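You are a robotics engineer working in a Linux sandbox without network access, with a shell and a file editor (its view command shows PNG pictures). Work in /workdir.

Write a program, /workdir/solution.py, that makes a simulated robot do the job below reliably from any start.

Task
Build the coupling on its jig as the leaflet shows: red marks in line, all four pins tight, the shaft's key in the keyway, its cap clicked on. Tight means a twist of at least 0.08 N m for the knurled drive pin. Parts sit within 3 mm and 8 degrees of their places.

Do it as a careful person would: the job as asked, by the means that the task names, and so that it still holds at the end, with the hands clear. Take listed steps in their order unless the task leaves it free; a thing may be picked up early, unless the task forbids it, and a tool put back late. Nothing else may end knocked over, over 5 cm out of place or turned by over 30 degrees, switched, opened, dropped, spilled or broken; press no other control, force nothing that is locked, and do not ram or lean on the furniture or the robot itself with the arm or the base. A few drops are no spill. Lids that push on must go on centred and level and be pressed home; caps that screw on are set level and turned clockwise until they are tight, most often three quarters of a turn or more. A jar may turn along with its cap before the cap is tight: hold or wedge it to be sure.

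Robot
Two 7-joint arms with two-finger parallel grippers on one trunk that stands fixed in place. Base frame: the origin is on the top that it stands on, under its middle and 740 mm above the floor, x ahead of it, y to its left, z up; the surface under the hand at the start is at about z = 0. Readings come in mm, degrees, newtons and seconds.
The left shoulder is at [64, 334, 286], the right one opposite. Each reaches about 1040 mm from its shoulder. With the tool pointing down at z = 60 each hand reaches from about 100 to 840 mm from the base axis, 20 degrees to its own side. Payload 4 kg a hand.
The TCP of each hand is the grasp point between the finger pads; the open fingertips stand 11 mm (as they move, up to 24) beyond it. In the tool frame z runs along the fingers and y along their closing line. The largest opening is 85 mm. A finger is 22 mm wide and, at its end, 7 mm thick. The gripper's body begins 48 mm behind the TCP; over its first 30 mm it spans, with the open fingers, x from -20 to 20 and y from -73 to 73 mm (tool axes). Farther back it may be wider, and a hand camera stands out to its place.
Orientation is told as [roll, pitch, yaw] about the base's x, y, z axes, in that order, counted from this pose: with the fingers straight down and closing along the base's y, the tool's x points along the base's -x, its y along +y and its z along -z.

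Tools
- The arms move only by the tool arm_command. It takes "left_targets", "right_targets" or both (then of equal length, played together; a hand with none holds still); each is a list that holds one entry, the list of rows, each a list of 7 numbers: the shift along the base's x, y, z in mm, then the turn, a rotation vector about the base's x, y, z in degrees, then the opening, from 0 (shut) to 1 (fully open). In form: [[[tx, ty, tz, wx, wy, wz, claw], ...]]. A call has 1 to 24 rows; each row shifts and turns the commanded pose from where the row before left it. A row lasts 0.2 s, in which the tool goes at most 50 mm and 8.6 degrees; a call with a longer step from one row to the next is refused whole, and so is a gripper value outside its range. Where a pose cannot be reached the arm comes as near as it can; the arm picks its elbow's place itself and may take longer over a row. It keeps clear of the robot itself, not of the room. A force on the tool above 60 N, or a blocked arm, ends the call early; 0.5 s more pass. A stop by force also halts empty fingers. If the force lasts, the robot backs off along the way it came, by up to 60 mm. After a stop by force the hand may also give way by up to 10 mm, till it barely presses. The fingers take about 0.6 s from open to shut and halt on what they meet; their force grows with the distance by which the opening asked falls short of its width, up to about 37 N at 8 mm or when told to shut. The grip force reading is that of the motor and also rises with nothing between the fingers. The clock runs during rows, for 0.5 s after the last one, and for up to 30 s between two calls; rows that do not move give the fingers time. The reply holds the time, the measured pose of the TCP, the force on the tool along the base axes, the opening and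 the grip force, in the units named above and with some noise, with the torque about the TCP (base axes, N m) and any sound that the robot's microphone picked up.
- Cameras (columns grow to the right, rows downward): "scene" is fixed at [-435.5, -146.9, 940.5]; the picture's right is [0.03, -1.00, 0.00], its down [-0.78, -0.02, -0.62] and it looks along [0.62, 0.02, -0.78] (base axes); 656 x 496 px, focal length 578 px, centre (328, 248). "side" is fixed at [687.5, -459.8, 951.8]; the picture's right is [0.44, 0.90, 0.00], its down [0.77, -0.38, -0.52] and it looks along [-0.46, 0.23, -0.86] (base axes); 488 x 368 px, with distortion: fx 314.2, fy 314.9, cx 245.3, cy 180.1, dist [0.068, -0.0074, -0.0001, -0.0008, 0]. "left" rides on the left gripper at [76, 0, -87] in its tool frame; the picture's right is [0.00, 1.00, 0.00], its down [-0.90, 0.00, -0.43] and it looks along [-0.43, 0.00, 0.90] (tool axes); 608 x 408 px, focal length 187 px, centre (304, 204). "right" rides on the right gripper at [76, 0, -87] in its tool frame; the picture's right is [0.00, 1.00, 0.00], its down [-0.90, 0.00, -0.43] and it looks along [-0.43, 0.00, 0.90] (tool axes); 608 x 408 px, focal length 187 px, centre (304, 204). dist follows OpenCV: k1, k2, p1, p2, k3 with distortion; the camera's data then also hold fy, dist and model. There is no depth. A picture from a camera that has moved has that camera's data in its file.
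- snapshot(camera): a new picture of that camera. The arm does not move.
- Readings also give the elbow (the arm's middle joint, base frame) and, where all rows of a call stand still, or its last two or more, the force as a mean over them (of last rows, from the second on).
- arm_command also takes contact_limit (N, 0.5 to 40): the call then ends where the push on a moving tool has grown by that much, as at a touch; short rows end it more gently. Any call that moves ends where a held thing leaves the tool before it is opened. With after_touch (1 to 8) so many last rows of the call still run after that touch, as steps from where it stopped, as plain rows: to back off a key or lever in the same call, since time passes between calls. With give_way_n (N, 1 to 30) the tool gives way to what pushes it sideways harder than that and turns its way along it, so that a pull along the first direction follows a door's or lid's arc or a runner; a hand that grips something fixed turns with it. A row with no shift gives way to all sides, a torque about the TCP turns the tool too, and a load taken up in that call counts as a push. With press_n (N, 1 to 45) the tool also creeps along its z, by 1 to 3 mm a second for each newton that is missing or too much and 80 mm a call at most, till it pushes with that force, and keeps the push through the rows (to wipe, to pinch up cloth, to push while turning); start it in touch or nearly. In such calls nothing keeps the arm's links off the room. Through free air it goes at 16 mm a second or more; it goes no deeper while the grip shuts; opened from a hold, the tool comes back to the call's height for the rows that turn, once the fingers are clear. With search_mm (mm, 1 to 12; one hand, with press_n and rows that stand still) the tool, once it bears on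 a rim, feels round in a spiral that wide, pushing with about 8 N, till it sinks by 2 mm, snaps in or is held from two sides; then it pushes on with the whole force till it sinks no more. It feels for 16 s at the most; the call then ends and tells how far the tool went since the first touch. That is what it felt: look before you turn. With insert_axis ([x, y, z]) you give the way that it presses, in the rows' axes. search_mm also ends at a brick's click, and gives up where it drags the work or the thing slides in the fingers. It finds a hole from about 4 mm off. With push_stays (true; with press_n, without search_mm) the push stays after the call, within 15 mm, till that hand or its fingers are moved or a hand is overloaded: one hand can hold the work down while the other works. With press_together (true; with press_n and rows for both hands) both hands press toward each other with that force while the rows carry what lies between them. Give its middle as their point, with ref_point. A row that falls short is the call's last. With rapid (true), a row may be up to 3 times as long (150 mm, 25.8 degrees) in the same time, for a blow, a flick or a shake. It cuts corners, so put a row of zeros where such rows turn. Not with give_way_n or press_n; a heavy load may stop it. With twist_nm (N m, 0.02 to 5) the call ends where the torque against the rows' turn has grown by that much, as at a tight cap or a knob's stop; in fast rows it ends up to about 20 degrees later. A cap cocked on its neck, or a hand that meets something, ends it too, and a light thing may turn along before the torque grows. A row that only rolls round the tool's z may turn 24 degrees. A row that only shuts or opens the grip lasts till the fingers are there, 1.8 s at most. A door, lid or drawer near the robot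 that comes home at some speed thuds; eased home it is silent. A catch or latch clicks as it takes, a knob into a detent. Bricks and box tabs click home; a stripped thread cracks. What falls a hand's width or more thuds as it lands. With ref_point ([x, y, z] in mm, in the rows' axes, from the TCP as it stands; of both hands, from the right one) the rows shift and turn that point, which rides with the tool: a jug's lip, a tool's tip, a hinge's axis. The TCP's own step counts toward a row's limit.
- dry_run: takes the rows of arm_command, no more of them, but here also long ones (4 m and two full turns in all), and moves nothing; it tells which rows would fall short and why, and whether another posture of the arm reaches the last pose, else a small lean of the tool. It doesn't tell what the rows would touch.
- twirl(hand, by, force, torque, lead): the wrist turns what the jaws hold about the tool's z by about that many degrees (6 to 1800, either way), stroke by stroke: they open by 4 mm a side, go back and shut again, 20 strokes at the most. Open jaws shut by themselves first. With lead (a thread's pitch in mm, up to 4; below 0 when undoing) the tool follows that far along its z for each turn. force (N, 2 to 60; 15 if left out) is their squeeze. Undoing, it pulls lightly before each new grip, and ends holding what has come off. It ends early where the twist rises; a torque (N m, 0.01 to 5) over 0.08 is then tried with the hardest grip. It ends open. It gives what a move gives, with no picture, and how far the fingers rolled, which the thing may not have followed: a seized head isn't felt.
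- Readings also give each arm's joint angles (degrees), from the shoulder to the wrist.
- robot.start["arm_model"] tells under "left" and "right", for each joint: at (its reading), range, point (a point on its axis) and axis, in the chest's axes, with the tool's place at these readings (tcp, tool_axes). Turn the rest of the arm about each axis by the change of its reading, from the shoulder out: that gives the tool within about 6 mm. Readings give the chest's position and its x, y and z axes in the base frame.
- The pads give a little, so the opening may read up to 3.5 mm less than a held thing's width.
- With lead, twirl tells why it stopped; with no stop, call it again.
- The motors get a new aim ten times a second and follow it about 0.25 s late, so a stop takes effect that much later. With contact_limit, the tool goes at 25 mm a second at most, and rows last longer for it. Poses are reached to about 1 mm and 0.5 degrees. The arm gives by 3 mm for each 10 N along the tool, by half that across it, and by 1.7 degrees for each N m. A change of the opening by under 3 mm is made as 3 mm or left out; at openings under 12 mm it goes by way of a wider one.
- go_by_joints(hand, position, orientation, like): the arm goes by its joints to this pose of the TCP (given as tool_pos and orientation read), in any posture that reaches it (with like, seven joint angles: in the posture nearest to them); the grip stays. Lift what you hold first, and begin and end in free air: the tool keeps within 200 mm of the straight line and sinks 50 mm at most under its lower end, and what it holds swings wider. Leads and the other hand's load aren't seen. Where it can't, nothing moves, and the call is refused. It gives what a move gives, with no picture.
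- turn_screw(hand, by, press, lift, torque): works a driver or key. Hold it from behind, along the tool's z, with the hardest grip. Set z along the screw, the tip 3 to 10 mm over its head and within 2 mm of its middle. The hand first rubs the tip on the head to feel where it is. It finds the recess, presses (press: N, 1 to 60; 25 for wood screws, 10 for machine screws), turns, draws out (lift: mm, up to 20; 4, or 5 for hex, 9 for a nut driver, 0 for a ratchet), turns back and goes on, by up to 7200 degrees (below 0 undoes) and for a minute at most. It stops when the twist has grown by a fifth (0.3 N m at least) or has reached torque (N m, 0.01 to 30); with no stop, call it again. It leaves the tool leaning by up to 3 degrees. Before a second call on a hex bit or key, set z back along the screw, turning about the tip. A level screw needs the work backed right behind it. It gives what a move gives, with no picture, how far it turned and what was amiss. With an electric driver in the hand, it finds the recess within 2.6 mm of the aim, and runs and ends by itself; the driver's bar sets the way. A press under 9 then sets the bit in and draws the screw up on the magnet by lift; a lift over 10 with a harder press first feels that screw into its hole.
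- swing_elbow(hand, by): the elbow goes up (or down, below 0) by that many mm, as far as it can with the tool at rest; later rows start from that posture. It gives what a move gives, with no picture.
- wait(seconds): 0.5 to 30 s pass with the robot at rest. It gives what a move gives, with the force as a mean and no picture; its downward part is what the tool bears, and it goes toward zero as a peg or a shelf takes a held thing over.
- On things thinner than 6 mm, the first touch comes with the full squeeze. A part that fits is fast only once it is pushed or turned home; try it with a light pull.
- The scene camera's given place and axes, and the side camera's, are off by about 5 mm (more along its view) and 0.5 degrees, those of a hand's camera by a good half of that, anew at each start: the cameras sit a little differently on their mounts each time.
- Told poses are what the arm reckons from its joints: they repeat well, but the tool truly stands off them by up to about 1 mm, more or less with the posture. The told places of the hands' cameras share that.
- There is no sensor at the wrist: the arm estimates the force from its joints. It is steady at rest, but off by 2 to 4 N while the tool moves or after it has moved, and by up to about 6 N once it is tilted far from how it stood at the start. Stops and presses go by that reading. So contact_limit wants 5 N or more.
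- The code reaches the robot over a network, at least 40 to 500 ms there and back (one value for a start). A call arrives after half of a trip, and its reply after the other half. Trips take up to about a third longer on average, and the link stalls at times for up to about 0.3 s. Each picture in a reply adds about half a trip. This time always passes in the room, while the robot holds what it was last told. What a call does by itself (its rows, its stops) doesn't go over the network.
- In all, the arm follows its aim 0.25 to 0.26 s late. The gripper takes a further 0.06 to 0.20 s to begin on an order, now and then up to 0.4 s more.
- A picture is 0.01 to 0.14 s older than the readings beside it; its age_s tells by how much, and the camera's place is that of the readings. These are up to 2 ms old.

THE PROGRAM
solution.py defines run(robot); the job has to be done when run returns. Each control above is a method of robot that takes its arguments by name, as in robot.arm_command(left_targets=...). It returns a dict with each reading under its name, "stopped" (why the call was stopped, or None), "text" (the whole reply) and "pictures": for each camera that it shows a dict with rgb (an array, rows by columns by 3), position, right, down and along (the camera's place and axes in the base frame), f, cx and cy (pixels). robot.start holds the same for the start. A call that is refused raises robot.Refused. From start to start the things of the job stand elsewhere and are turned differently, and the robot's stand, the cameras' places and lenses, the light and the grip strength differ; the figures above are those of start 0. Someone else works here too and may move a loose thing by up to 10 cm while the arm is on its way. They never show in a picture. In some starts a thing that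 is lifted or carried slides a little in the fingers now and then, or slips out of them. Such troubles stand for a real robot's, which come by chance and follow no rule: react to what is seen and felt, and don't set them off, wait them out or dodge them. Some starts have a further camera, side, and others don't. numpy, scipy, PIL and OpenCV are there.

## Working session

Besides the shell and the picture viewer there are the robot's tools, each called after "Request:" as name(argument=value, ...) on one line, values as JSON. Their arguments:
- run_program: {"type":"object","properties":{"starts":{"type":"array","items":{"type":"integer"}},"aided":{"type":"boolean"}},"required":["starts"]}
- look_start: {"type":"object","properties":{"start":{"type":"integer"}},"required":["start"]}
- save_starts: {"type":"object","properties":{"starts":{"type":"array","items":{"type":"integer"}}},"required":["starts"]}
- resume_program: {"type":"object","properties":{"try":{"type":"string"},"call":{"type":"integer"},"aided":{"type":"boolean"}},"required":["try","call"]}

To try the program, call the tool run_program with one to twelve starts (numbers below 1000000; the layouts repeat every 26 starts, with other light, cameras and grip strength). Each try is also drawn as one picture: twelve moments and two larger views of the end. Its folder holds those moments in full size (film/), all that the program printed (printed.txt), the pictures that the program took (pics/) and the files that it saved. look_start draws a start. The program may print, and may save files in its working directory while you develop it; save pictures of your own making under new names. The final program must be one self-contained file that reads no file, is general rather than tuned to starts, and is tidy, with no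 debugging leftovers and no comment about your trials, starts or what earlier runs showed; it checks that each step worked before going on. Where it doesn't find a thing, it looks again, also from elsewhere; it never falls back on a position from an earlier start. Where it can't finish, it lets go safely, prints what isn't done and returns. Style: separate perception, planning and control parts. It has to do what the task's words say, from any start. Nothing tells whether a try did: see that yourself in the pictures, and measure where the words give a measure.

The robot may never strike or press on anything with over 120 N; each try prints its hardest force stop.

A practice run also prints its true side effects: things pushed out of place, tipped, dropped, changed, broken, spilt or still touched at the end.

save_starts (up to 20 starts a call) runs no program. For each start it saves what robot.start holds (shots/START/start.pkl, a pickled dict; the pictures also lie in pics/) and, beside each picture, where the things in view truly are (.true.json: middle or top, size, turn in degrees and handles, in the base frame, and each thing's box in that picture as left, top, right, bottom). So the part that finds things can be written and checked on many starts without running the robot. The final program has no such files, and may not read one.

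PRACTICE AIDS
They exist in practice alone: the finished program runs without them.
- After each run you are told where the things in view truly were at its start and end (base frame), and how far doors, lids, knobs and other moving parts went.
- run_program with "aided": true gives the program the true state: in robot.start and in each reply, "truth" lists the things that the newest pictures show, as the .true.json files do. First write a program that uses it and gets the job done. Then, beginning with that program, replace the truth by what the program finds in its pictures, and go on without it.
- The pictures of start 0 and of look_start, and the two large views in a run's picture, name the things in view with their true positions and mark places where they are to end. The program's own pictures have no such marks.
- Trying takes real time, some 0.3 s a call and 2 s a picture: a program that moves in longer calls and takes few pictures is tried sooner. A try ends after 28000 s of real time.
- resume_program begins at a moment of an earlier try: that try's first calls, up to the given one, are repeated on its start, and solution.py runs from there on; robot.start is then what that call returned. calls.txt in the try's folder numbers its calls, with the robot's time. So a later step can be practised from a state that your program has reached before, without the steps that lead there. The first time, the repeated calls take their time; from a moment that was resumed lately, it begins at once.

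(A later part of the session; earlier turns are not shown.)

Request:
run_program(starts=[25,88,89,90,91,92])

```text
start 25: the program ran to its end; ended at 1244 s after 451 calls; force stops 0; side effects: none; picture: runs/043_start25/film.png
truly, at the start (base frame, mm): buffer bush middle [387.0, -116.0, 12.0], turned 177.0 degrees; buffer bush middle [520.0, -307.0, 12.0], turned -76.0 degrees; buffer bush middle [316.0, -393.0, 12.0], turned 95.0 degrees; buffer bush middle [586.0, -566.0, 12.0], turned 51.0 degrees; centring spigot middle [147.0, -74.0, 17.0], turned 60.0 degrees; bronze spacer middle [222.0, -392.0, 5.0], turned -117.0 degrees; coupling flange middle [88.0, 87.0, 15.0], turned 134.0 degrees; keyed shaft middle [2.0, -213.0, 38.0], turned -10.0 degrees; shaft cap middle [337.0, -133.0, 9.0], turned 128.0 degrees; knurled drive pin middle [496.0, -619.0, 9.0], turned 175.0 degrees; knurled drive pin middle [257.0, -131.0, 9.0], turned 111.0 degrees; knurled drive pin middle [463.0, -423.0, 9.0], turned -56.0 degrees; knurled drive pin middle [595.0, -389.0, 9.0], turned 82.0 degrees; leaflet middle [603.0, -63.0, 133.0], turned -31.0 degrees
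truly, at the end (base frame, mm): buffer bush middle [377.0, -262.0, 58.0], turned -30.0 degrees; buffer bush middle [288.0, -262.0, 58.0], turned 79.0 degrees; buffer bush middle [333.0, -217.0, 58.0], turned -156.0 degrees; centring spigot middle [333.0, -262.0, 63.0], turned 133.0 degrees; bronze spacer middle [333.0, -262.0, 67.0], turned -120.0 degrees; coupling flange middle [333.0, -261.0, 87.0], turned -45.0 degrees; keyed shaft middle [2.0, -213.0, 38.0], turned -10.0 degrees; shaft cap middle [337.0, -133.0, 9.0], turned 128.0 degrees; knurled drive pin middle [377.0, -261.0, 85.0], turned -10.0 degrees; knurled drive pin middle [333.0, -217.0, 85.0], turned -113.0 degrees; knurled drive pin middle [463.0, -423.0, 9.0], turned -56.0 degrees; knurled drive pin middle [333.0, -305.0, 85.0], turned -77.0 degrees; buffer box middle [290.0, 346.0, 26.0], turned -37.0 degrees
put in bush 4: the hand did not get hold of the bush
put in pin 4: the hand did not get hold of the pin
put in pin 4: the hand did not get hold of the pin
put in pin 4: the hand did not get hold of the pin
put in pin 4: the hand did not get hold of the pin
put in pin 4: the hand did not get hold of the pin
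put in pin 4: the hand did not get hold of the pin
put in pin 4: the hand did not get hold of the pin
put in pin 4: the hand did not get hold of the pin
put in pin 4: the hand did not get hold of the pin
put in pin 4: the hand did not get hold of the pin
Not done: put in pin 4; tighten pin 1; tighten pin 2; tighten pin 3; tighten pin 4; put in the shaft, key in the keyway; click on the cap

start 88: the program ran to its end; ended at 2194 s after 651 calls; force stops 0; side effects: none; picture: runs/043_start88/film.png
truly, at the start (base frame, mm): buffer bush middle [378.0, -126.0, 12.0], turned 108.0 degrees; buffer bush middle [498.0, -213.0, 12.0], turned -58.0 degrees; buffer bush middle [395.0, -484.0, 12.0], turned -40.0 degrees; buffer bush middle [203.0, -338.0, 12.0], turned -152.0 degrees; centring spigot middle [325.0, -48.0, 17.0], turned -34.0 degrees; bronze spacer middle [-27.0, -195.0, 5.0], turned 55.0 degrees; coupling flange middle [38.0, 179.0, 15.0], turned -134.0 degrees; keyed shaft middle [207.0, -36.0, 38.0], turned -113.0 degrees; shaft cap middle [-87.0, -99.0, 9.0], turned 18.0 degrees; knurled drive pin middle [524.0, -329.0, 9.0], turned 99.0 degrees; knurled drive pin middle [319.0, -374.0, 9.0], turned -55.0 degrees; knurled drive pin middle [397.0, -285.0, 9.0], turned -47.0 degrees; knurled drive pin middle [424.0, -262.0, 9.0], turned -48.0 degrees; leaflet middle [534.0, -1.0, 133.0], turned -31.0 degrees
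truly, at the end (base frame, mm): buffer bush middle [262.0, -235.0, 58.0], turned 60.0 degrees; buffer bush middle [305.0, -191.0, 58.0], turned 0.0 degrees; buffer bush middle [217.0, -191.0, 58.0], turned 119.0 degrees; buffer bush middle [261.0, -147.0, 58.0], turned -60.0 degrees; centring spigot middle [261.0, -191.0, 63.0], turned -3.0 degrees; coupling flange middle [261.0, -191.0, 87.0], turned -45.0 degrees; keyed shaft middle [260.0, -192.0, 118.0], turned -44.0 degrees; shaft cap middle [261.0, -191.0, 150.0], turned 78.0 degrees; knurled drive pin middle [262.0, -235.0, 80.0], turned -71.0 degrees; knurled drive pin middle [217.0, -191.0, 80.0], turned 135.0 degrees; knurled drive pin middle [261.0, -147.0, 80.0], turned -152.0 degrees; knurled drive pin middle [305.0, -191.0, 80.0], turned -26.0 degrees; buffer box middle [219.0, 417.0, 26.0], turned -37.0 degrees
The coupling is built.

start 89: the program ran to its end; ended at 2654 s after 803 calls; force stops 0; side effects: none; picture: runs/043_start89/film.png
truly, at the start (base frame, mm): buffer bush middle [239.0, 366.0, 12.0], turned 160.0 degrees; buffer bush middle [338.0, 166.0, 12.0], turned 100.0 degrees; buffer bush middle [96.0, 236.0, 12.0], turned -107.0 degrees; buffer bush middle [270.0, 46.0, 12.0], turned -168.0 degrees; centring spigot middle [294.0, 226.0, 17.0], turned 80.0 degrees; bronze spacer middle [258.0, 422.0, 5.0], turned 86.0 degrees; coupling flange middle [256.0, 588.0, 15.0], turned -139.0 degrees; keyed shaft middle [30.0, 219.0, 38.0], turned -26.0 degrees; shaft cap middle [213.0, 136.0, 9.0], turned -78.0 degrees; knurled drive pin middle [333.0, 299.0, 9.0], turned -48.0 degrees; knurled drive pin middle [256.0, -155.0, 9.0], turned 40.0 degrees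; knurled drive pin middle [49.0, 159.0, 9.0], turned -138.0 degrees; knurled drive pin middle [295.0, 112.0, 9.0], turned 41.0 degrees; leaflet middle [493.0, 179.0, 133.0], turned -84.0 degrees; buffer box middle [600.0, 690.0, 26.0], turned -82.0 degrees
truly, at the end (base frame, mm): buffer bush middle [231.0, 262.0, 58.0], turned 135.0 degrees; buffer bush middle [169.0, 199.0, 58.0], turned 76.0 degrees; buffer bush middle [169.0, 261.0, 58.0], turned -136.0 degrees; buffer bush middle [231.0, 199.0, 58.0], turned 165.0 degrees; centring spigot middle [200.0, 230.0, 63.0], turned 109.0 degrees; bronze spacer middle [200.0, 230.0, 67.0], turned 100.0 degrees; coupling flange middle [200.0, 230.0, 87.0], turned -89.0 degrees; keyed shaft middle [199.0, 230.0, 118.0], turned -87.0 degrees; shaft cap middle [200.0, 230.0, 150.0], turned 0.0 degrees; knurled drive pin middle [169.0, 261.0, 80.0], turned -44.0 degrees; knurled drive pin middle [169.0, 199.0, 80.0], turned -76.0 degrees; knurled drive pin middle [232.0, 200.0, 80.0], turned -38.0 degrees; knurled drive pin middle [231.0, 262.0, 80.0], turned 171.0 degrees
put in pin 1: the left arm was stopped on its way: stopped (left hand): the held thing left the tool; the commanded pose is now the measured one
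The pin was found again.
put in pin 2: the pin slipped in the fingers
The pin was found again.
click on the cap: the right arm was stopped on its way: stopped (right hand): the held thing left the tool; the commanded pose is now the measured one
The cap was found again.
The coupling is built.

start 90: the program ran to its end; ended at 2210 s after 629 calls; force stops 0; side effects: none; picture: runs/043_start90/film.png
truly, at the start (base frame, mm): buffer bush middle [627.0, -371.0, 12.0], turned 153.0 degrees; buffer bush middle [569.0, -289.0, 12.0], turned -168.0 degrees; buffer bush middle [495.0, -292.0, 12.0], turned -179.0 degrees; buffer bush middle [478.0, -206.0, 12.0], turned -61.0 degrees; centring spigot middle [156.0, -77.0, 17.0], turned 51.0 degrees; bronze spacer middle [224.0, -118.0, 5.0], turned 114.0 degrees; coupling flange middle [162.0, 63.0, 15.0], turned 117.0 degrees; keyed shaft middle [16.0, -184.0, 38.0], turned 174.0 degrees; shaft cap middle [258.0, -32.0, 9.0], turned 144.0 degrees; knurled drive pin middle [708.0, -459.0, 9.0], turned -32.0 degrees; knurled drive pin middle [301.0, -568.0, 9.0], turned -115.0 degrees; knurled drive pin middle [353.0, -486.0, 9.0], turned 127.0 degrees; knurled drive pin middle [563.0, -421.0, 9.0], turned -70.0 degrees; leaflet middle [587.0, -58.0, 133.0], turned -34.0 degrees
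truly, at the end (base frame, mm): buffer bush middle [288.0, -262.0, 58.0], turned -61.0 degrees; buffer bush middle [332.0, -218.0, 58.0], turned -90.0 degrees; buffer bush middle [376.0, -261.0, 58.0], turned -120.0 degrees; buffer bush middle [333.0, -306.0, 58.0], turned -88.0 degrees; centring spigot middle [332.0, -262.0, 63.0], turned -58.0 degrees; bronze spacer middle [333.0, -262.0, 67.0], turned 149.0 degrees; coupling flange middle [332.0, -262.0, 87.0], turned -45.0 degrees; keyed shaft middle [331.0, -263.0, 118.0], turned -44.0 degrees; shaft cap middle [332.0, -262.0, 150.0], turned 158.0 degrees; knurled drive pin middle [332.0, -218.0, 80.0], turned 75.0 degrees; knurled drive pin middle [376.0, -261.0, 80.0], turned -5.0 degrees; knurled drive pin middle [288.0, -262.0, 80.0], turned 120.0 degrees; knurled drive pin middle [333.0, -306.0, 80.0], turned -57.0 degrees; buffer box middle [290.0, 346.0, 26.0], turned -37.0 degrees
put in pin 1: the right arm was stopped on its way: stopped (right hand): the held thing left the tool; the commanded pose is now the measured one
The pin was found again.
The coupling is built.

start 91: the program ran to its end; ended at 2020 s after 622 calls; force stops 0; side effects: none; picture: runs/043_start91/film.png
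truly, at the start (base frame, mm): buffer bush middle [201.0, -108.0, 12.0], turned 148.0 degrees; buffer bush middle [391.0, -175.0, 12.0], turned 61.0 degrees; buffer bush middle [281.0, -547.0, 12.0], turned -52.0 degrees; buffer bush middle [305.0, -416.0, 12.0], turned -45.0 degrees; centring spigot middle [200.0, -290.0, 17.0], turned 96.0 degrees; bronze spacer middle [325.0, -82.0, 5.0], turned 86.0 degrees; coupling flange middle [199.0, 118.0, 15.0], turned -5.0 degrees; keyed shaft middle [209.0, -357.0, 38.0], turned -63.0 degrees; shaft cap middle [256.0, -142.0, 9.0], turned 139.0 degrees; knurled drive pin middle [258.0, -453.0, 9.0], turned -137.0 degrees; knurled drive pin middle [487.0, -254.0, 9.0], turned -95.0 degrees; knurled drive pin middle [349.0, -570.0, 9.0], turned -20.0 degrees; knurled drive pin middle [540.0, -274.0, 9.0], turned -151.0 degrees; leaflet middle [581.0, -38.0, 133.0], turned -34.0 degrees
truly, at the end (base frame, mm): buffer bush middle [377.0, -261.0, 58.0], turned -90.0 degrees; buffer bush middle [333.0, -217.0, 58.0], turned 0.0 degrees; buffer bush middle [289.0, -262.0, 58.0], turned -35.0 degrees; centring spigot middle [333.0, -262.0, 63.0], turned 141.0 degrees; bronze spacer middle [333.0, -262.0, 67.0], turned 87.0 degrees; coupling flange middle [333.0, -262.0, 87.0], turned -45.0 degrees; keyed shaft middle [332.0, -263.0, 118.0], turned -44.0 degrees; shaft cap middle [333.0, -262.0, 150.0], turned -161.0 degrees; knurled drive pin middle [289.0, -262.0, 80.0], turned 129.0 degrees; knurled drive pin middle [333.0, -306.0, 80.0], turned -61.0 degrees; knurled drive pin middle [332.0, -218.0, 80.0], turned 104.0 degrees; knurled drive pin middle [377.0, -261.0, 80.0], turned -46.0 degrees; buffer box middle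 [290.0, 346.0, 26.0], turned -37.0 degrees
The coupling is built.

start 92: the program ran to its end; ended at 2269 s after 687 calls; force stops 0; side effects: none; picture: runs/043_start92/film.png
truly, at the start (base frame, mm): buffer bush middle [163.0, -23.0, 12.0], turned -126.0 degrees; buffer bush middle [-58.0, 129.0, 12.0], turned 112.0 degrees; buffer bush middle [42.0, 123.0, 12.0], turned -156.0 degrees; buffer bush middle [242.0, 14.0, 12.0], turned 31.0 degrees; centring spigot middle [263.0, 377.0, 17.0], turned -177.0 degrees; bronze spacer middle [295.0, 242.0, 5.0], turned 166.0 degrees; coupling flange middle [10.0, 555.0, 15.0], turned 71.0 degrees; keyed shaft middle [-65.0, 341.0, 38.0], turned -156.0 degrees; shaft cap middle [275.0, 332.0, 9.0], turned 51.0 degrees; knurled drive pin middle [6.0, 203.0, 9.0], turned 108.0 degrees; knurled drive pin middle [219.0, -69.0, 9.0], turned 53.0 degrees; knurled drive pin middle [277.0, 105.0, 9.0], turned -46.0 degrees; knurled drive pin middle [138.0, -152.0, 9.0], turned 75.0 degrees; leaflet middle [472.0, 220.0, 133.0], turned -83.0 degrees; buffer box middle [550.0, 640.0, 26.0], turned -82.0 degrees; coupling carton middle [540.0, -340.0, 65.0], turned -93.0 degrees
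truly, at the end (base frame, mm): buffer bush middle [119.0, 211.0, 58.0], turned -104.0 degrees; buffer bush middle [181.0, 212.0, 58.0], turned 105.0 degrees; buffer bush middle [119.0, 149.0, 58.0], turned -164.0 degrees; buffer bush middle [181.0, 149.0, 58.0], turned 15.0 degrees; centring spigot middle [150.0, 180.0, 63.0], turned -132.0 degrees; bronze spacer middle [150.0, 180.0, 67.0], turned -147.0 degrees; coupling flange middle [150.0, 180.0, 87.0], turned -90.0 degrees; keyed shaft middle [149.0, 181.0, 118.0], turned -88.0 degrees; shaft cap middle [151.0, 181.0, 150.0], turned 126.0 degrees; knurled drive pin middle [182.0, 150.0, 80.0], turned -78.0 degrees; knurled drive pin middle [119.0, 149.0, 80.0], turned -177.0 degrees; knurled drive pin middle [181.0, 212.0, 80.0], turned -33.0 degrees; knurled drive pin middle [119.0, 211.0, 80.0], turned -58.0 degrees
The coupling is built.
```

```bash
cd /workdir && sed -n '/STEP put in pin 4/,$p' runs/043_start25/log.txt | grep -v look_from | cut -c1-200 | awk '/go_by/{if(!/stopped/) next} {print}' | head -150
```

```text
STEP put in pin 4 after call 347
TRANSFER pin [ 461.9 -424.     8.5] right stage 0 0 60.0 80.0 5.5 [ -12.6   32.2    0.   109.9    0.    37.9 -132.5] [ 33.5  39.4 -32.1 117.2  37.4  33.7 -46.8]
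   348 929.6 set_opening arm_c r  [-221.1, -567.6, 447.6] [1.0, -0.6, -1.3] 79.9 
   353 look right confirm
     refine pin 0.57 no truth
   354 944.9 move arm_c r  [468.1, -421.7, 54.9] [0.7, 0.2, 0.2] 79.9 
   355 946.9 move arm_c r {'contact_limit': 7.0} [469.0, -422.1, 38.3] [-0.4, 1.5, 2.0] 80.5 ['stopped in row 7 (right hand): the force on the tool changed by as much as was asked; the ']
   356 948.3 move arm_c r {'contact_limit': 11.0} [471.0, -425.2, 35.6] [-0.2, 0.8, 0.6] 81.5 ['stopped in row 4 (right hand): the force on the tool changed by as much as was asked; the ']
   357 949.9 move arm_c r  [468.0, -421.6, 83.3] [-0.9, 0.3, -0.6] 80.5 
>> put in pin 4: the hand did not get hold of the pin
TRANSFER pin [ 462.6 -425.3    8.5] left stage 22 22 17.0 21.5 9.1 [62.8 65.4  0.  40.8  2.2 51.9 -5.6] [  75.6   42.     0.   104.2   25.5   48.4 -140.1]
   358 960.9 set_opening arm_c l  [190.5, 267.8, 448.3] [0.0, 0.8, -0.5] 21.1 
   363 look left confirm
     refine pin 0.61 no truth
   364 976.9 move arm_c l  [435.8, -385.7, 58.9] [-1.1, 0.7, -0.5] 21.1 
   365 978.1 move arm_c l  [436.9, -385.7, 58.8] [-1.1, 1.0, 0.0] 21.1 
   366 980.0 move arm_c l {'contact_limit': 7.0} [439.5, -391.1, 44.9] [-0.2, 1.2, 0.6] 21.1 ['stopped in row 6 (left hand): the force on the tool changed by as much as was asked; the c']
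   367 981.2 move arm_c l {'contact_limit': 11.0} [439.9, -391.5, 44.9] [-0.2, 0.8, 0.7] 21.1 ['stopped in row 3 (left hand): the force on the tool changed by as much as was asked; the c']
   368 982.8 move arm_c l  [429.3, -376.7, 86.5] [0.5, 1.0, -0.3] 21.1 
>> put in pin 4: the hand did not get hold of the pin
TRANSFER pin [ 462.3 -422.7    8.5] right stage 0 0 60.0 80.0 9.2 [ -12.5   32.2    0.   109.9    0.    37.9 -132.1] [ 33.5  39.4 -32.1 117.2  37.4  33.7 -46.8]
   369 995.8 set_opening arm_c r  [-220.8, -567.6, 447.6] [-0.1, -2.0, 0.1] 80.5 
   374 look right confirm
     refine pin 0.61 no truth
   375 1011.5 move arm_c r  [467.7, -421.1, 53.9] [-1.4, 0.4, -0.6] 80.5 
   376 1012.7 move arm_c r  [468.7, -421.0, 54.9] [-1.8, 0.7, -0.8] 80.5 
   377 1014.7 move arm_c r {'contact_limit': 7.0} [467.8, -421.5, 38.3] [-0.4, 0.3, 0.6] 80.5 ['stopped in row 7 (right hand): the force on the tool changed by as much as was asked; the ']
   378 1016.1 move arm_c r {'contact_limit': 11.0} [469.9, -423.9, 36.6] [-1.0, 0.7, 1.5] 81.5 ['stopped in row 4 (right hand): the force on the tool changed by as much as was asked; the ']
   379 1017.7 move arm_c r  [467.8, -420.9, 83.7] [-0.8, 0.0, -2.7] 80.5 
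>> put in pin 4: the hand did not get hold of the pin
TRANSFER pin [ 462.  -424.8    8.5] right stage 0 0 60.0 72.0 14.5 [ -12.8   32.3    0.   109.8    0.    38.  -135.3] [ 33.5  39.4 -32.1 117.2  37.4  33.7 -46.8]
   380 1030.5 set_opening arm_c r  [467.7, -420.8, 83.4] [-0.9, 0.1, -2.8] 72.3 
   382 look right confirm
     refine pin 0.59 no truth
   383 1033.2 move arm_c r  [468.2, -421.3, 54.5] [-0.3, 0.1, 1.0] 72.3 
   384 1034.4 move arm_c r  [469.2, -421.4, 54.6] [-0.9, 0.0, 0.5] 72.3 
   385 1036.3 move arm_c r {'contact_limit': 7.0} [469.0, -422.1, 40.6] [-0.3, -0.4, 2.4] 73.3 ['stopped in row 6 (right hand): the force on the tool changed by as much as was asked; the ']
   386 1037.8 move arm_c r {'contact_limit': 11.0} [471.2, -423.9, 36.4] [1.1, 2.9, 0.7] 72.3 ['stopped in row 5 (right hand): the force on the tool changed by as much as was asked; the ']
   387 1039.4 move arm_c r  [467.9, -422.7, 85.4] [-1.2, -1.2, -1.2] 71.9 
>> put in pin 4: the hand did not get hold of the pin
TRANSFER pin [ 462.4 -424.8    8.5] left stage 22 22 17.0 21.5 12.8 [62.5 65.2  0.  41.2  1.5 51.6 -3.8] [  75.6   42.     0.   104.2   25.5   48.4 -140.1]
   388 1051.2 set_opening arm_c l  [190.4, 267.6, 448.2] [0.7, 1.6, -0.5] 21.1 
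   393 look left confirm
     refine pin 0.59 no truth
   394 1067.2 move arm_c l  [437.1, -386.8, 58.8] [-0.3, -0.7, 0.7] 21.1 
   395 1068.4 move arm_c l  [437.1, -387.5, 58.9] [0.0, -0.2, 0.2] 21.1 
   396 1070.4 move arm_c l {'contact_limit': 7.0} [441.7, -393.7, 44.9] [0.0, -0.9, 1.0] 21.1 ['stopped in row 6 (left hand): the force on the tool changed by as much as was asked; the c']
   397 1071.7 move arm_c l {'contact_limit': 11.0} [441.4, -393.5, 44.9] [-0.5, 0.7, 0.6] 21.1 ['stopped in row 4 (left hand): the force on the tool changed by as much as was asked; the c']
   398 1073.3 move arm_c l  [429.9, -378.2, 85.8] [-0.5, 0.2, 0.3] 21.1 
>> put in pin 4: the hand did not get hold of the pin
TRANSFER pin [ 463.3 -424.1    8.5] right stage 0 0 60.0 80.0 17.2 [ -12.6   32.3    0.   109.6    0.    38.  -131.7] [ 33.5  39.4 -32.1 117.2  37.4  33.7 -46.8]
   399 1088.4 set_opening arm_c r  [-221.0, -568.0, 447.9] [-0.4, -0.3, -0.9] 79.9 
   404 look right confirm
     refine pin 0.59 no truth
   405 1104.1 move arm_c r  [468.4, -421.1, 55.1] [1.2, 2.0, 0.4] 79.9 
   406 1106.0 move arm_c r {'contact_limit': 7.0} [468.4, -421.6, 38.5] [-0.5, 2.3, 3.4] 80.5 ['stopped in row 6 (right hand): the force on the tool changed by as much as was asked; the ']
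   407 1107.5 move arm_c r {'contact_limit': 11.0} [471.2, -424.4, 35.0] [0.2, 0.1, 1.4] 80.9 ['stopped in row 4 (right hand): the force on the tool changed by as much as was asked; the ']
   408 1109.1 move arm_c r  [467.6, -421.3, 83.8] [2.8, 1.0, -2.0] 79.9 
>> put in pin 4: the hand did not get hold of the pin
TRANSFER pin [ 462.3 -424.7    8.5] left stage 22 22 17.0 21.5 17.0 [62.9 65.3 -0.  41.1  2.4 51.7 -6.1] [  75.6   42.     0.   104.2   25.5   48.4 -140.1]
   409 1121.9 set_opening arm_c l  [190.0, 267.6, 448.3] [-0.9, 1.2, -1.0] 21.1 
   414 look left confirm
     refine pin 0.67 no truth
   415 1137.8 move arm_c l  [435.9, -385.0, 58.6] [-0.7, 0.1, -0.7] 21.1 
   416 1139.0 move arm_c l  [436.8, -386.1, 59.1] [-0.7, 0.9, -1.0] 21.1 
   417 1141.0 move arm_c l {'contact_limit': 7.0} [440.5, -390.8, 44.4] [-0.2, 1.5, 0.3] 21.1 ['stopped in row 6 (left hand): the force on the tool changed by as much as was asked; the c']
   418 1142.3 move arm_c l {'contact_limit': 11.0} [442.0, -391.1, 39.4] [0.2, 3.3, -0.3] 21.1 ['stopped in row 4 (left hand): the force on the tool changed by as much as was asked; the c']
   419 1143.9 move arm_c l  [427.8, -378.0, 87.1] [-0.1, 0.0, -0.8] 21.1 
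>> put in pin 4: the hand did not get hold of the pin
TRANSFER pin [ 462.3 -422.5    8.5] left stage 22 22 17.0 21.5 20.5 [ 63.6  65.1  -0.   41.4   4.3  51.8 -10.9] [  75.6   42.     0.   104.2   25.5   48.4 -140.1]
   420 1157.9 set_opening arm_c l  [427.9, -377.9, 86.8] [-0.1, 0.1, -0.8] 21.1 
   422 look left confirm
     refine pin 0.55 no truth
   423 1160.5 move arm_c l  [436.7, -388.1, 57.6] [-0.6, 0.3, 0.1] 21.1 
   424 1161.7 move arm_c l  [437.3, -387.6, 58.8] [-0.3, -0.1, -0.4] 21.1 
   425 1163.6 move arm_c l {'contact_limit': 7.0} [441.1, -392.8, 45.2] [-1.3, 0.1, 0.3] 21.1 ['stopped in row 6 (left hand): the force on the tool changed by as much as was asked; the c']
   426 1165.0 move arm_c l {'contact_limit': 11.0} [440.8, -393.5, 45.0] [-0.6, 0.4, 0.7] 21.1 ['stopped in row 4 (left hand): the force on the tool changed by as much as was asked; the c']
   427 1166.6 move arm_c l  [430.7, -377.9, 86.1] [-1.2, 0.0, -1.1] 21.1 
>> put in pin 4: the hand did not get hold of the pin
TRANSFER pin [ 463.2 -424.3    8.5] right stage 0 0 60.0 80.0 21.3 [ -12.6   32.3    0.   109.6    0.    38.  -131.8] [ 33.5  39.4 -32.1 117.2  37.4  33.7 -46.8]
   428 1181.8 set_opening arm_c r  [-221.1, -567.7, 447.8] [0.7, -0.8, -0.9] 79.9 
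   433 look right confirm
     refine pin 0.57 no truth
   434 1197.7 move arm_c r  [468.3, -422.0, 54.9] [1.4, -0.1, -0.8] 79.9 
   435 1198.9 move arm_c r  [468.2, -420.9, 55.0] [0.6, -0.8, -0.7] 79.9 
   436 1201.0 move arm_c r {'contact_limit': 7.0} [469.3, -421.2, 37.6] [2.4, 2.3, 0.0] 79.5 ['stopped in row 6 (right hand): the force on the tool changed by as much as was asked; the ']
   437 1202.6 move arm_c r {'contact_limit': 11.0} [471.1, -424.1, 35.0] [1.1, -0.4, 0.7] 81.2 ['stopped in row 5 (right hand): the force on the tool changed by as much as was asked; the ']
   438 1204.2 move arm_c r  [467.9, -421.2, 83.9] [0.0, 1.2, 0.1] 79.9 
>> put in pin 4: the hand did not get hold of the pin
TRANSFER pin [ 462.4 -425.     8.5] left stage 22 22 17.0 21.5 25.0 [62.7 65.3 -0.  41.   2.  51.8 -5.2] [  75.6   42.     0.   104.2   25.5   48.4 -140.1]
   439 1215.9 set_opening arm_c l  [190.5, 267.2, 448.2] [-0.9, 0.3, -0.3] 21.1 
   444 look left confirm
     refine pin 0.54 no truth
     refine pin 0.53 no truth
   445 1232.0 move arm_c l  [437.1, -387.5, 58.9] [-2.4, -0.8, 0.1] 21.1 
   446 1233.2 move arm_c l  [437.4, -386.7, 59.5] [-1.8, -0.3, 0.3] 21.1 
   447 1235.2 move arm_c l {'contact_limit': 7.0} [443.7, -391.9, 40.1] [1.8, 1.4, -1.9] 20.8 ['stopped in row 7 (left hand): the force on the tool changed by as much as was asked; the c']
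   448 1236.8 move arm_c l {'contact_limit': 11.0} [444.6, -394.9, 38.8] [-0.1, 2.5, -0.3] 21.1 ['stopped in row 5 (left hand): the force on the tool changed by as much as was asked; the c']
   449 1238.4 move arm_c l  [431.2, -378.1, 87.1] [-0.8, 0.7, -0.1] 21.1 
>> put in pin 4: the hand did not get hold of the pin
STEP clear the left hand after call 449
STEP clear the right hand after call 451
>> Not done: put in pin 4; tighten pin 1; tighten pin 2; tighten pin 3; tighten pin 4; put in the shaft, key in the keyway; click on the cap
```

View /workdir/runs/043_start25/film.png

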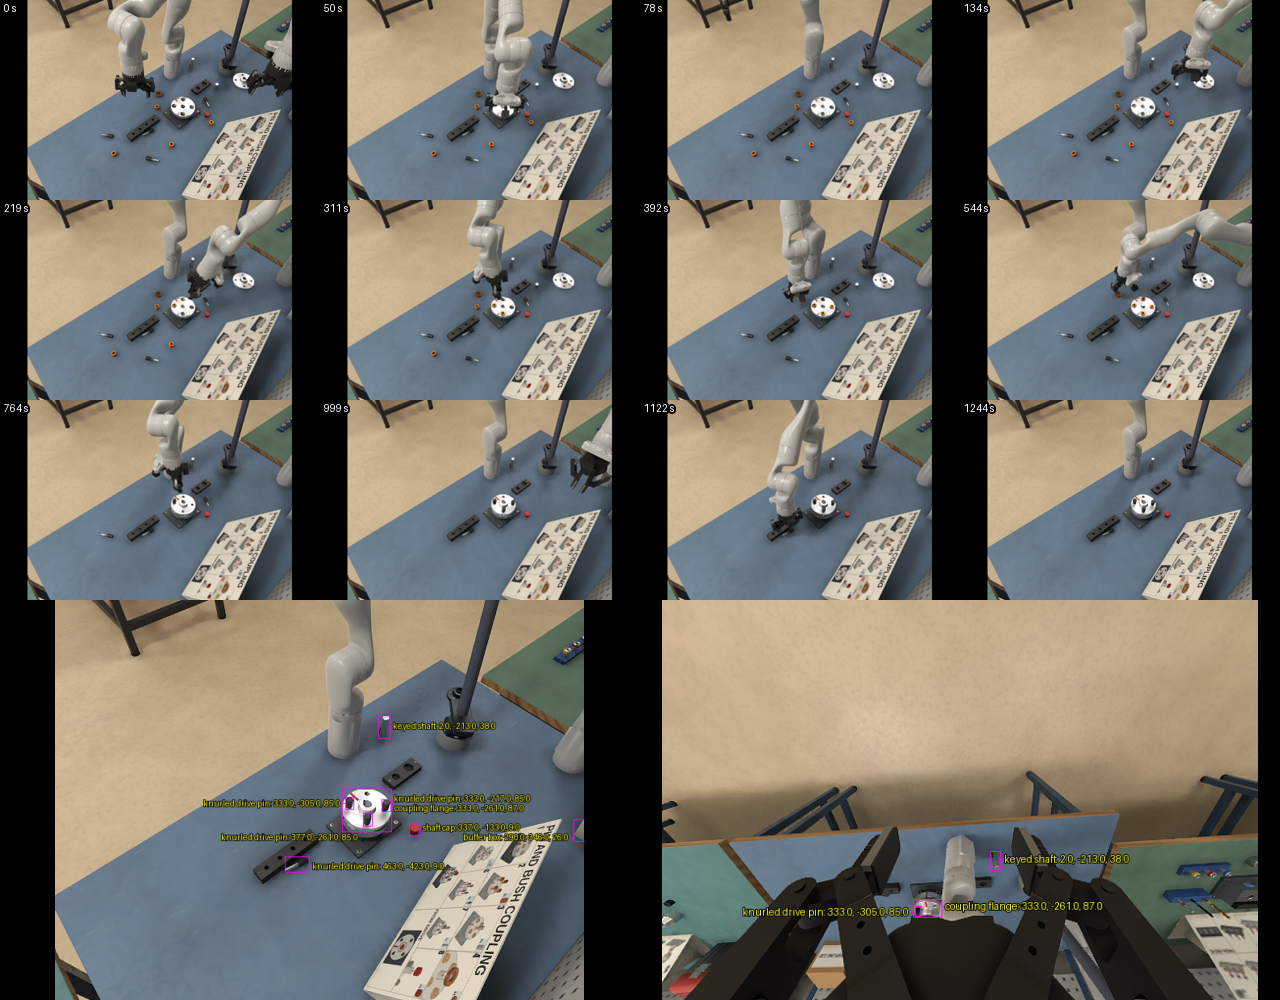

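```bash
cd /workdir && cat src/55_grasp.py
```

```text
@dataclass
class Grip:
    """One way of holding a part, with the tool poses that hold it so."""
    poses: np.ndarray
    width: float
    cost: float
    firm: bool = True  # good enough to fit the part with


@dataclass
class Transfer:
    part: Part
    seat: Seat
    pick: Reach  # the look, two poses on the way in, the grasp open and shut, two poses on the way up
    place: Reach  # the hover, half way down, the release, two poses on the way out
    start: np.ndarray  # the part's pose that this was planned for
    width: float
    opening: float
    cost: float

    @property
    def side(self):
        return self.pick.side

    @property
    def end(self):
        """The part's pose when the hand lets go of it."""
        return self.place.poses[2] @ np.linalg.inv(self.pick.poses[4]) @ self.start


@dataclass
class Drag:
    part: Part
    way: Reach  # two poses on the way in, the grasp, half way along, the release, a pose on the way out
    opening: float
    squeeze: bool  # if not, one finger pushes the part and the other keeps it from rolling away
    cost: float


LOOK_DISTANCE = 60.0
HOVER_HEIGHT = 16.0
LIFT_HEIGHT = 20.0
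RELEASE_PLAY = 9.0


def pad_poses(point, depth, width, headings, lean):
    """Tool poses with level jaws that reach so deep below a point, the pads bearing there as broadly as they can."""
    sine, cosine = abs(np.sin(np.radians(lean))), np.cos(np.radians(lean))
    aside = max(0.0, FINGER_HALF_WIDTH - depth / max(2 * sine, 1e-6))
    back = (depth - (FINGER_HALF_WIDTH - aside) * sine) / cosine
    poses = tool_pose((0, 0, 0), np.asarray(headings, float), lean)
    poses[:, :3, 3] = point - apply(poses, [(-np.sign(lean) * aside, 0.0, fingertip_reach(width) - back)])[:, 0]
    return poses


def standing_grips(part):
    """From above, round whichever end is up; last, aslant and so shallow that the part can be laid down."""
    kind, inverted = part.kind, part.tilt > 90.0
    frame = (part.reversed() if inverted else part).pose
    depth = min(kind.grip_depth / 2, 12.0)
    along = kind.length - kind.grip_depth + depth
    width = 2 * kind.radius_at(kind.length - along if inverted else along)
    headings = np.arange(0.0, 360.0, 7.5)
    grips = [Grip(frame @ pad_poses(along * UP, depth, width, headings, lean), width, abs(lean) / 8)
             for lean in (0, 12, -12, 18, -18, -21, 25, -24, 31, -31, 38, -38, 50, 62)]
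    if kind.length > kind.radius:
        aslant = pad_poses((max(kind.length - 11.0, 18.5), 0, 0), kind.radius - 2.0, width, [180], 45)
        grips.append(Grip(frame @ upright((0, 0, 0), headings) @ make_pose(axes=spin(1, -90.0)) @ aslant, width, 8.0))
    return [grip for grip in grips if grip.width < FULL_OPENING]


def lying_grips(part):
    """Across the part near its top end; then, only to bring it into the open, elsewhere along it or by its ends."""
    kind, axis = part.kind, part.pose[:3, 2]
    level = make_pose(part.point(0.0), spin(2, azimuth_of(axis)) @ spin(1, part.tilt - 90.0))
    depth, top = min(kind.radius - 2.0, 10.5), max(kind.length - 11.0, 13.5)
    stances = [(0.0, 180, 45), (0.2, 180, 35), (0.5, 180, 55), (0.6, 180, 22), (0.8, 0, -18), (1.0, 0, 0), (1.6, 180, 0),
               (2.0, 0, 22), (2.0, 180, -18), (2.5, 0, 45), (3.0, 0, 60)]
    places = [(0.0, top, depth), (1.0, top + 5.0, depth - 2.0), (2.0, top + 11.0, depth - 2.0)]
    if kind.length > 40.0:
        places += [(2.5, 18.0, 3.0), (3.0, 8.0, 3.0), (3.5, 0.0, 3.0)]
    grips = []
    for place_cost, along, reach in places:
        width = 2 * kind.radius_at(along + FINGER_HALF_WIDTH - 4.0)
        grips += [Grip(level @ pad_poses((along, 0, 0), reach, width, [heading], lean), width, place_cost + cost,
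                       firm=place_cost < 1.5) for cost, heading, lean in stances]
    for aside, lean in grid([0, -4, 4, -7, 7], [0, 15, -15, 30, 45]):
        poses = pad_poses((kind.length / 2, aside, 0), 3.0 + abs(lean) / 15, kind.length, [90, -90], lean)
        if abs(aside) < 5.0 or lean == 0:
            grips += [Grip(level @ pose[None], kind.length, 2.0 + abs(aside) / 5 + abs(lean) / 20, False) for pose in poses]
    return [grip for grip in grips if grip.width < FULL_OPENING]


def grips_for(part):
    return lying_grips(part) if part.lying else standing_grips(part)


def loose_grips(part):
    """Tool poses that straddle a part any way at all; their costs; whether they reach low enough to squeeze it."""
    kind, poses, costs, low = part.kind, [], [], []
    headings = np.arange(0.0, 360.0, 15.0)
    skews = np.abs(np.sin(np.radians(2.0 * (headings - azimuth_of(part.pose[:3, 2]))))) * part.lying
    for along in np.linspace(6.0, kind.length - 6.0, max(3, int(kind.length / 15))):
        point, radius = part.point(along), kind.radius_at(along)
        for below, lean in grid([0.7, 0.2, -0.15, -0.45], [0, 20, -20, 35, -35, 50, -50, 62, 72]):
            poses.append(pad_poses(point + (4.0 - below * radius) * UP, 4.0, 2 * radius, headings, lean))
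            costs.append(1.5 * skews + abs(lean) / 40 + 3.0 * (0.7 - below) + (below < 0.0) * abs(along - kind.balance) / 4)
            low += [below > 0.0] * len(headings)
    return np.vstack(poses), np.concatenate(costs), np.array(low)


def seated_poses(seat, kind, hold):
    """All poses that count as that seat. A part that is to lie is rolled so that the hand is above it."""
    part = Part(kind, shifted(seat.pose, seat.short * UP))
    if part.lying:
        part.pose = part.pose @ upright((0, 0, 0), -azimuth_of(-hold[2, :3]))
    turns = np.arange(-seat.freedom, seat.freedom + 1.0, 15.0)
    return slid(part.pose, grid([0], [0], turns), upright(part.middle))


class TransferPlanner:
    """Chooses the arm, the grip and the postures that take a part to a seat."""

    PLAYS = ((20.0, 0.0), (12.0, 0.5), (7.0, 1.5), (4.5, 3.0))  # how much wider than the part the jaws open, and its cost
    AWKWARD = 6.5  # a transfer that costs more is better done in two

    def __init__(self, planner):
        self.planner, self.station = planner, planner.station
        self.failed_grasps = []
        self.known_picks = {}

    def lift_of(self, part):
        """The shift that takes a part clear of what it lies in or against, and out from under the jig's flange."""
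        spheres = part_spheres(part.kind, part.pose)
        outward = (spheres[:, :3] - self.station.jig[:3, 3]) * (1, 1, 0)
        under = FLANGE_RADIUS + 8.0 + spheres[:, 3] - np.linalg.norm(outward, axis=1)
        aside = max(under.max(), 0.0) * unit(outward[under.argmax()]) * (part.middle[2] < JIG_TOP - 15.0)
        shifts = aside + (LIFT_HEIGHT + np.arange(0.0, 70.0, 5.0))[:, None] * UP
        gaps = least_gap(self.planner.bench_solids([part]), spheres[:, :3] + shifts[:, None], spheres[:, 3])
        return shifts[np.argmax(gaps > -2.0)]

    def picks(self, side, part, grip, opening):
        key = side, grip.poses.tobytes(), opening
        if key not in self.known_picks:
            lift = self.lift_of(part)
            poses = np.stack([*(backed_off(grip.poses, d) for d in (LOOK_DISTANCE, 30.0, 12.0, 0.0)), grip.poses,
                              shifted(grip.poses, lift), shifted(grip.poses, lift + 30.0 * UP)], 1)
            spheres = [hand_spheres(opening)] * 4 + [hand_spheres(grip.width)] * 3
            on_key = ramp(np.abs(grip.poses[:, :3, 1] @ part.pose[:3, 0]), 0.25, 0.7)
            costs = 4.0 * on_key * (part.kind is SHAFT and not part.lying)
            for failed in self.failed_grasps:
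                alike = np.abs((grip.poses[:, :3, :3] * failed[:3, :3]).sum(1)).min(-1) > 0.9
                costs += 4.0 * alike * (np.linalg.norm(grip.poses[:, :3, 3] - failed[:3, 3], axis=-1) < 8.0)
            solids = self.planner.bench_solids([part])
            self.known_picks[key] = self.planner.reach(side, poses, spheres, solids, costs, limit=60)
        return self.known_picks[key]

    def places(self, side, part, seat, tools, hold, width, origins):
        hover = seat.entry - seat.short + (LIFT_HEIGHT if seat.on_bench else HOVER_HEIGHT)
        poses = np.stack([shifted(tools, hover * UP), shifted(tools, hover / 2 * UP), tools,
                          backed_off(tools, 20.0), backed_off(tools, 50.0)], 1)
        loaded = np.vstack([hand_spheres(width), part_spheres(part.kind, hold)])
        spheres = [loaded, hand_spheres(width)] + [hand_spheres(width + RELEASE_PLAY)] * 3
        return self.planner.reach(side, poses, spheres, self.planner.bench_solids([part]), 0.0, 60, origins)

    def options(self, part, seat):
        """The transfers in one grip, as a stream in the order of the grips' costs."""
        steepest = 13.0 if not (part.lying or seat.on_bench) else 85.0
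        trials = [(grip.cost + cost, grip, play) for grip in grips_for(part)
                  for play, cost in self.PLAYS if grip.firm or Part(part.kind, seat.pose).lying or not part.lying]
        for cost, grip, play in sorted(trials, key=lambda trial: trial[0]):
            holds = np.linalg.inv(grip.poses) @ part.pose
            tool = seated_poses(seat, part.kind, holds[0])[0] @ np.linalg.inv(holds[0])
            if -tool[2, 2] > np.cos(np.radians(steepest)):
                opening = min(grip.width + play, FULL_OPENING)
                yield cost, [Transfer(part, seat, pick, place, part.pose, grip.width, opening, cost + pick.cost + place.cost)
                             for side in SIDES for pick, place in self._paired(side, part, seat, grip, opening, holds)]

    def _paired(self, side, part, seat, grip, opening, holds):
        picks = self.picks(side, part, grip, opening)
        if not picks:
            return []
        hold = holds[picks[0].index]
        targets = seated_poses(seat, part.kind, hold)
        if len(targets) > 1:
            places = self.places(side, part, seat, targets @ np.linalg.inv(hold), hold, grip.width, picks[0].joints)
            return [(picks[0], place) for place in places[:1]]
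        tools = targets[0] @ np.linalg.inv(holds[[pick.index for pick in picks]])
        places = self.places(side, part, seat, tools, hold, grip.width, [pick.joints for pick in picks])
        return [(picks[place.index], place) for place in places]

    def direct(self, part, seat):
        """The best transfer in one grip, or None."""
        best = None
        for cost, transfers in self.options(part, seat):
            best = cheapest([best, *transfers])
            if best and best.cost < cost + 2.4:
                break
        return best

    def rate_spots(self, part, spots):
        """For places on the bench, how ill they suit the two arms, and whether the part has room there."""
        planner = self.planner
        solids = planner.bench_solids([part]) + planner.furniture() + MAST
        room = least_gap(solids, spots[:, None] + 5 * UP, np.zeros(1), 200.0) - max(part.kind.radius, 25.0)
        spans = np.array([np.linalg.norm(spots - model.base, axis=1) for model in planner.models.values()])
        costs = (((spans - 470) / 200) ** 4).sum(0) + 3 * np.maximum(0, 1 - room / 60) ** 2
        return costs, (room > 15) & (spans.min(0) > 150)

    def free_spots(self, part):
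        """Clear places on the bench, the best first."""
        spots = apply(self.station.jig, grid(np.arange(-200, 201, 20), np.arange(-400, 401, 20), [0]))
        costs, clear = self.rate_spots(part, spots)
        chosen = []
        for k in np.argsort(costs + np.linalg.norm(spots - part.middle, axis=1) / 300.0):
            if clear[k] and all(np.linalg.norm(spots[k] - spot) > 70 for spot in chosen):
                chosen.append(spots[k])
        return chosen[:10]

    def cost_after(self, first, seat):
        """What it would cost to take a part on to a seat from where a transfer leaves it."""
        first.part.pose = first.end
        second = self.direct(first.part, seat)
        first.part.pose = first.start
        return second.cost if second else np.inf

    def staged(self, part, seat, most):
        """A transfer to a spot on the bench from which the part goes to its seat, each costing less than most; or None."""
        for spot in self.free_spots(part):
            first = self.direct(part, Seat(resting_pose(part.kind, spot, 0.0), on_bench=True))
            if first and first.cost < most and self.cost_after(first, seat) < most:
                return first
        return None

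    def laid_down(self, part):
        """A transfer that lays the part on its side in the open, in such a way that it can be stood up there; or None."""
        for spot in self.free_spots(part):
            stand = Seat(resting_pose(part.kind, spot, 0.0), on_bench=True)
            for turn in (0.0, 90.0, -90.0, 180.0):
                pose = lying_pose(part.kind, spot + part.kind.radius * UP, azimuth_of(spot - self.station.jig[:3, 3]) + turn)
                first = self.direct(part, Seat(pose, freedom=30.0, on_bench=True))
                if first and np.isfinite(self.cost_after(first, stand)):
                    return first
        return None

    def either_end(self, part, plan):
        """What a plan gives for the part, or for it end for end where that makes no difference."""
        transfer = plan(part)
        if part.kind.reversible and part.lying and (transfer is None or transfer.cost > self.AWKWARD):
            part.pose = part.reversed().pose
            transfer = cheapest([transfer, plan(part)])
            part.pose = transfer.start if transfer else part.pose
        return transfer

    def hemmed_in(self, part):
        """Whether the hand would find no room at the part once the flange and the pins are on the jig."""
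        station, listed = self.station, self.station.parts
        station.parts = [Part(kind, seat_on(station.jig, kind, place).pose) for kind in (FLANGE, PIN)
                         for place in station.free_places(kind)]
        self.known_picks = {}
        room = any(self.picks(side, part, grip, grip.width + 12.0) for grip in grips_for(part) for side in SIDES)
        station.parts, self.known_picks = listed, {}
        return not room

    def choose(self, parts, seat, ready):
        """How one of the parts gets to the seat, or at least nearer to it; None if there is no way."""
        self.known_picks = {}
        strays = [part for part in parts if not ready(part)]
        best = cheapest(self.direct(part, seat) for part in parts if ready(part))
        if best and best.cost < self.AWKWARD and not strays:
            return best
        most = best.cost - 2.0 if best and not strays else np.inf
        plans = [(part, lambda p: self.staged(p, seat, most)) for part in strays or parts]
        plans += [(part, self.laid_down) for part in strays if part.kind not in (FLANGE, PIN)]
        return next(filter(None, (self.either_end(part, plan) for part, plan in plans)), best)

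    def aside(self, part):
        """A transfer that brings a part into the open, or None."""
        seat = seat_on(self.station.jig, part.kind, self.station.free_places(part.kind)[0])
        return self.choose([part], seat, lambda _: False)

    def clearing(self, part):
        """A transfer that takes away another loose part which is in the hand's way to this one, or None."""
        def gap(other):
            return least_gap(part_solids(other), part_spheres(part.kind, part.pose)[None, :, :3], part.kind.radius)[0]

        neighbours = sorted((other for other in self.station.loose() if other is not part and gap(other) < 35.0), key=gap)
        return next(filter(None, map(self.aside, neighbours)), None)

    def slides(self, part):
        """The level shifts that a part is free to make, with their costs."""
        shifts = np.vstack([circle(distance, 0.0, 16) for distance in (25.0, 50.0, 80.0)])
        spheres = part_spheres(part.kind, part.pose)
        swept = spheres[:, :3] + np.linspace(0.0, 1.0, 9)[:, None, None, None] * shifts[:, None]
        gaps = each_gap(self.planner.known_solids([part]) + [self.planner.leaflet(0.0)], swept, spheres[:, 3], 0.0)
        shifts = shifts[(gaps >= gaps[:, :1] - 1.5).all((0, 1))]
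        ends = (part.middle + shifts) * (1, 1, 0)
        costs = self.rate_spots(part, ends)[0] + 20.0 * self.station.brink(ends) ** 2
        return shifts, costs + np.linalg.norm(shifts, axis=1) / 100.0

    def dragging(self, part):
        """For a part that no proper grip reaches: how a hand can slide it toward the open, or None."""
        planner, solids = self.planner, self.planner.bench_solids([part])
        (grips, grip_costs, low), (shifts, shift_costs) = loose_grips(part), self.slides(part)
        entries = np.stack([backed_off(grips, distance) for distance in (45.0, 15.0, 0.0)], 1)
        drags = []
        for play in (8.0, 18.0, 34.0) if part.kind is not FLANGE else ():
            opening = 2 * part.kind.radius + play
            hand = hand_spheres(opening)
            fitting = np.flatnonzero((planner.hand_gap(entries, hand, part_solids(part, 1.5)) >= 0.0).all(-1))
            for side in SIDES:
                ways = planner.reach(side, entries[fitting], [hand] * 3, solids, grip_costs[fitting])[:30]
                rows, moves = np.int32(grid([fitting[way.index] for way in ways], range(len(shifts)))).T
                sideways = np.abs((shifts[moves] * grips[rows, :3, 1]).sum(-1))
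                useful = low[rows] | (sideways > np.maximum(0.8 * np.linalg.norm(shifts[moves], axis=-1), play))
                rows, moves = rows[useful], moves[useful]
                ends = shifted(grips[rows], shifts[moves])
                exits = np.stack([shifted(grips[rows], shifts[moves] / 2), ends, backed_off(ends, 45.0)], 1)
                ways = planner.reach(side, np.concatenate([entries[rows], exits], 1), [hand] * 6, solids,
                                     grip_costs[rows] + shift_costs[moves] + ~low[rows] * play / 8)
                drags += [Drag(part, way, opening, low[rows[way.index]], way.cost) for way in ways[:1]]
        return cheapest(drags)


def cheapest(ways):
    return min(filter(None, ways), key=lambda way: way.cost, default=None)
```

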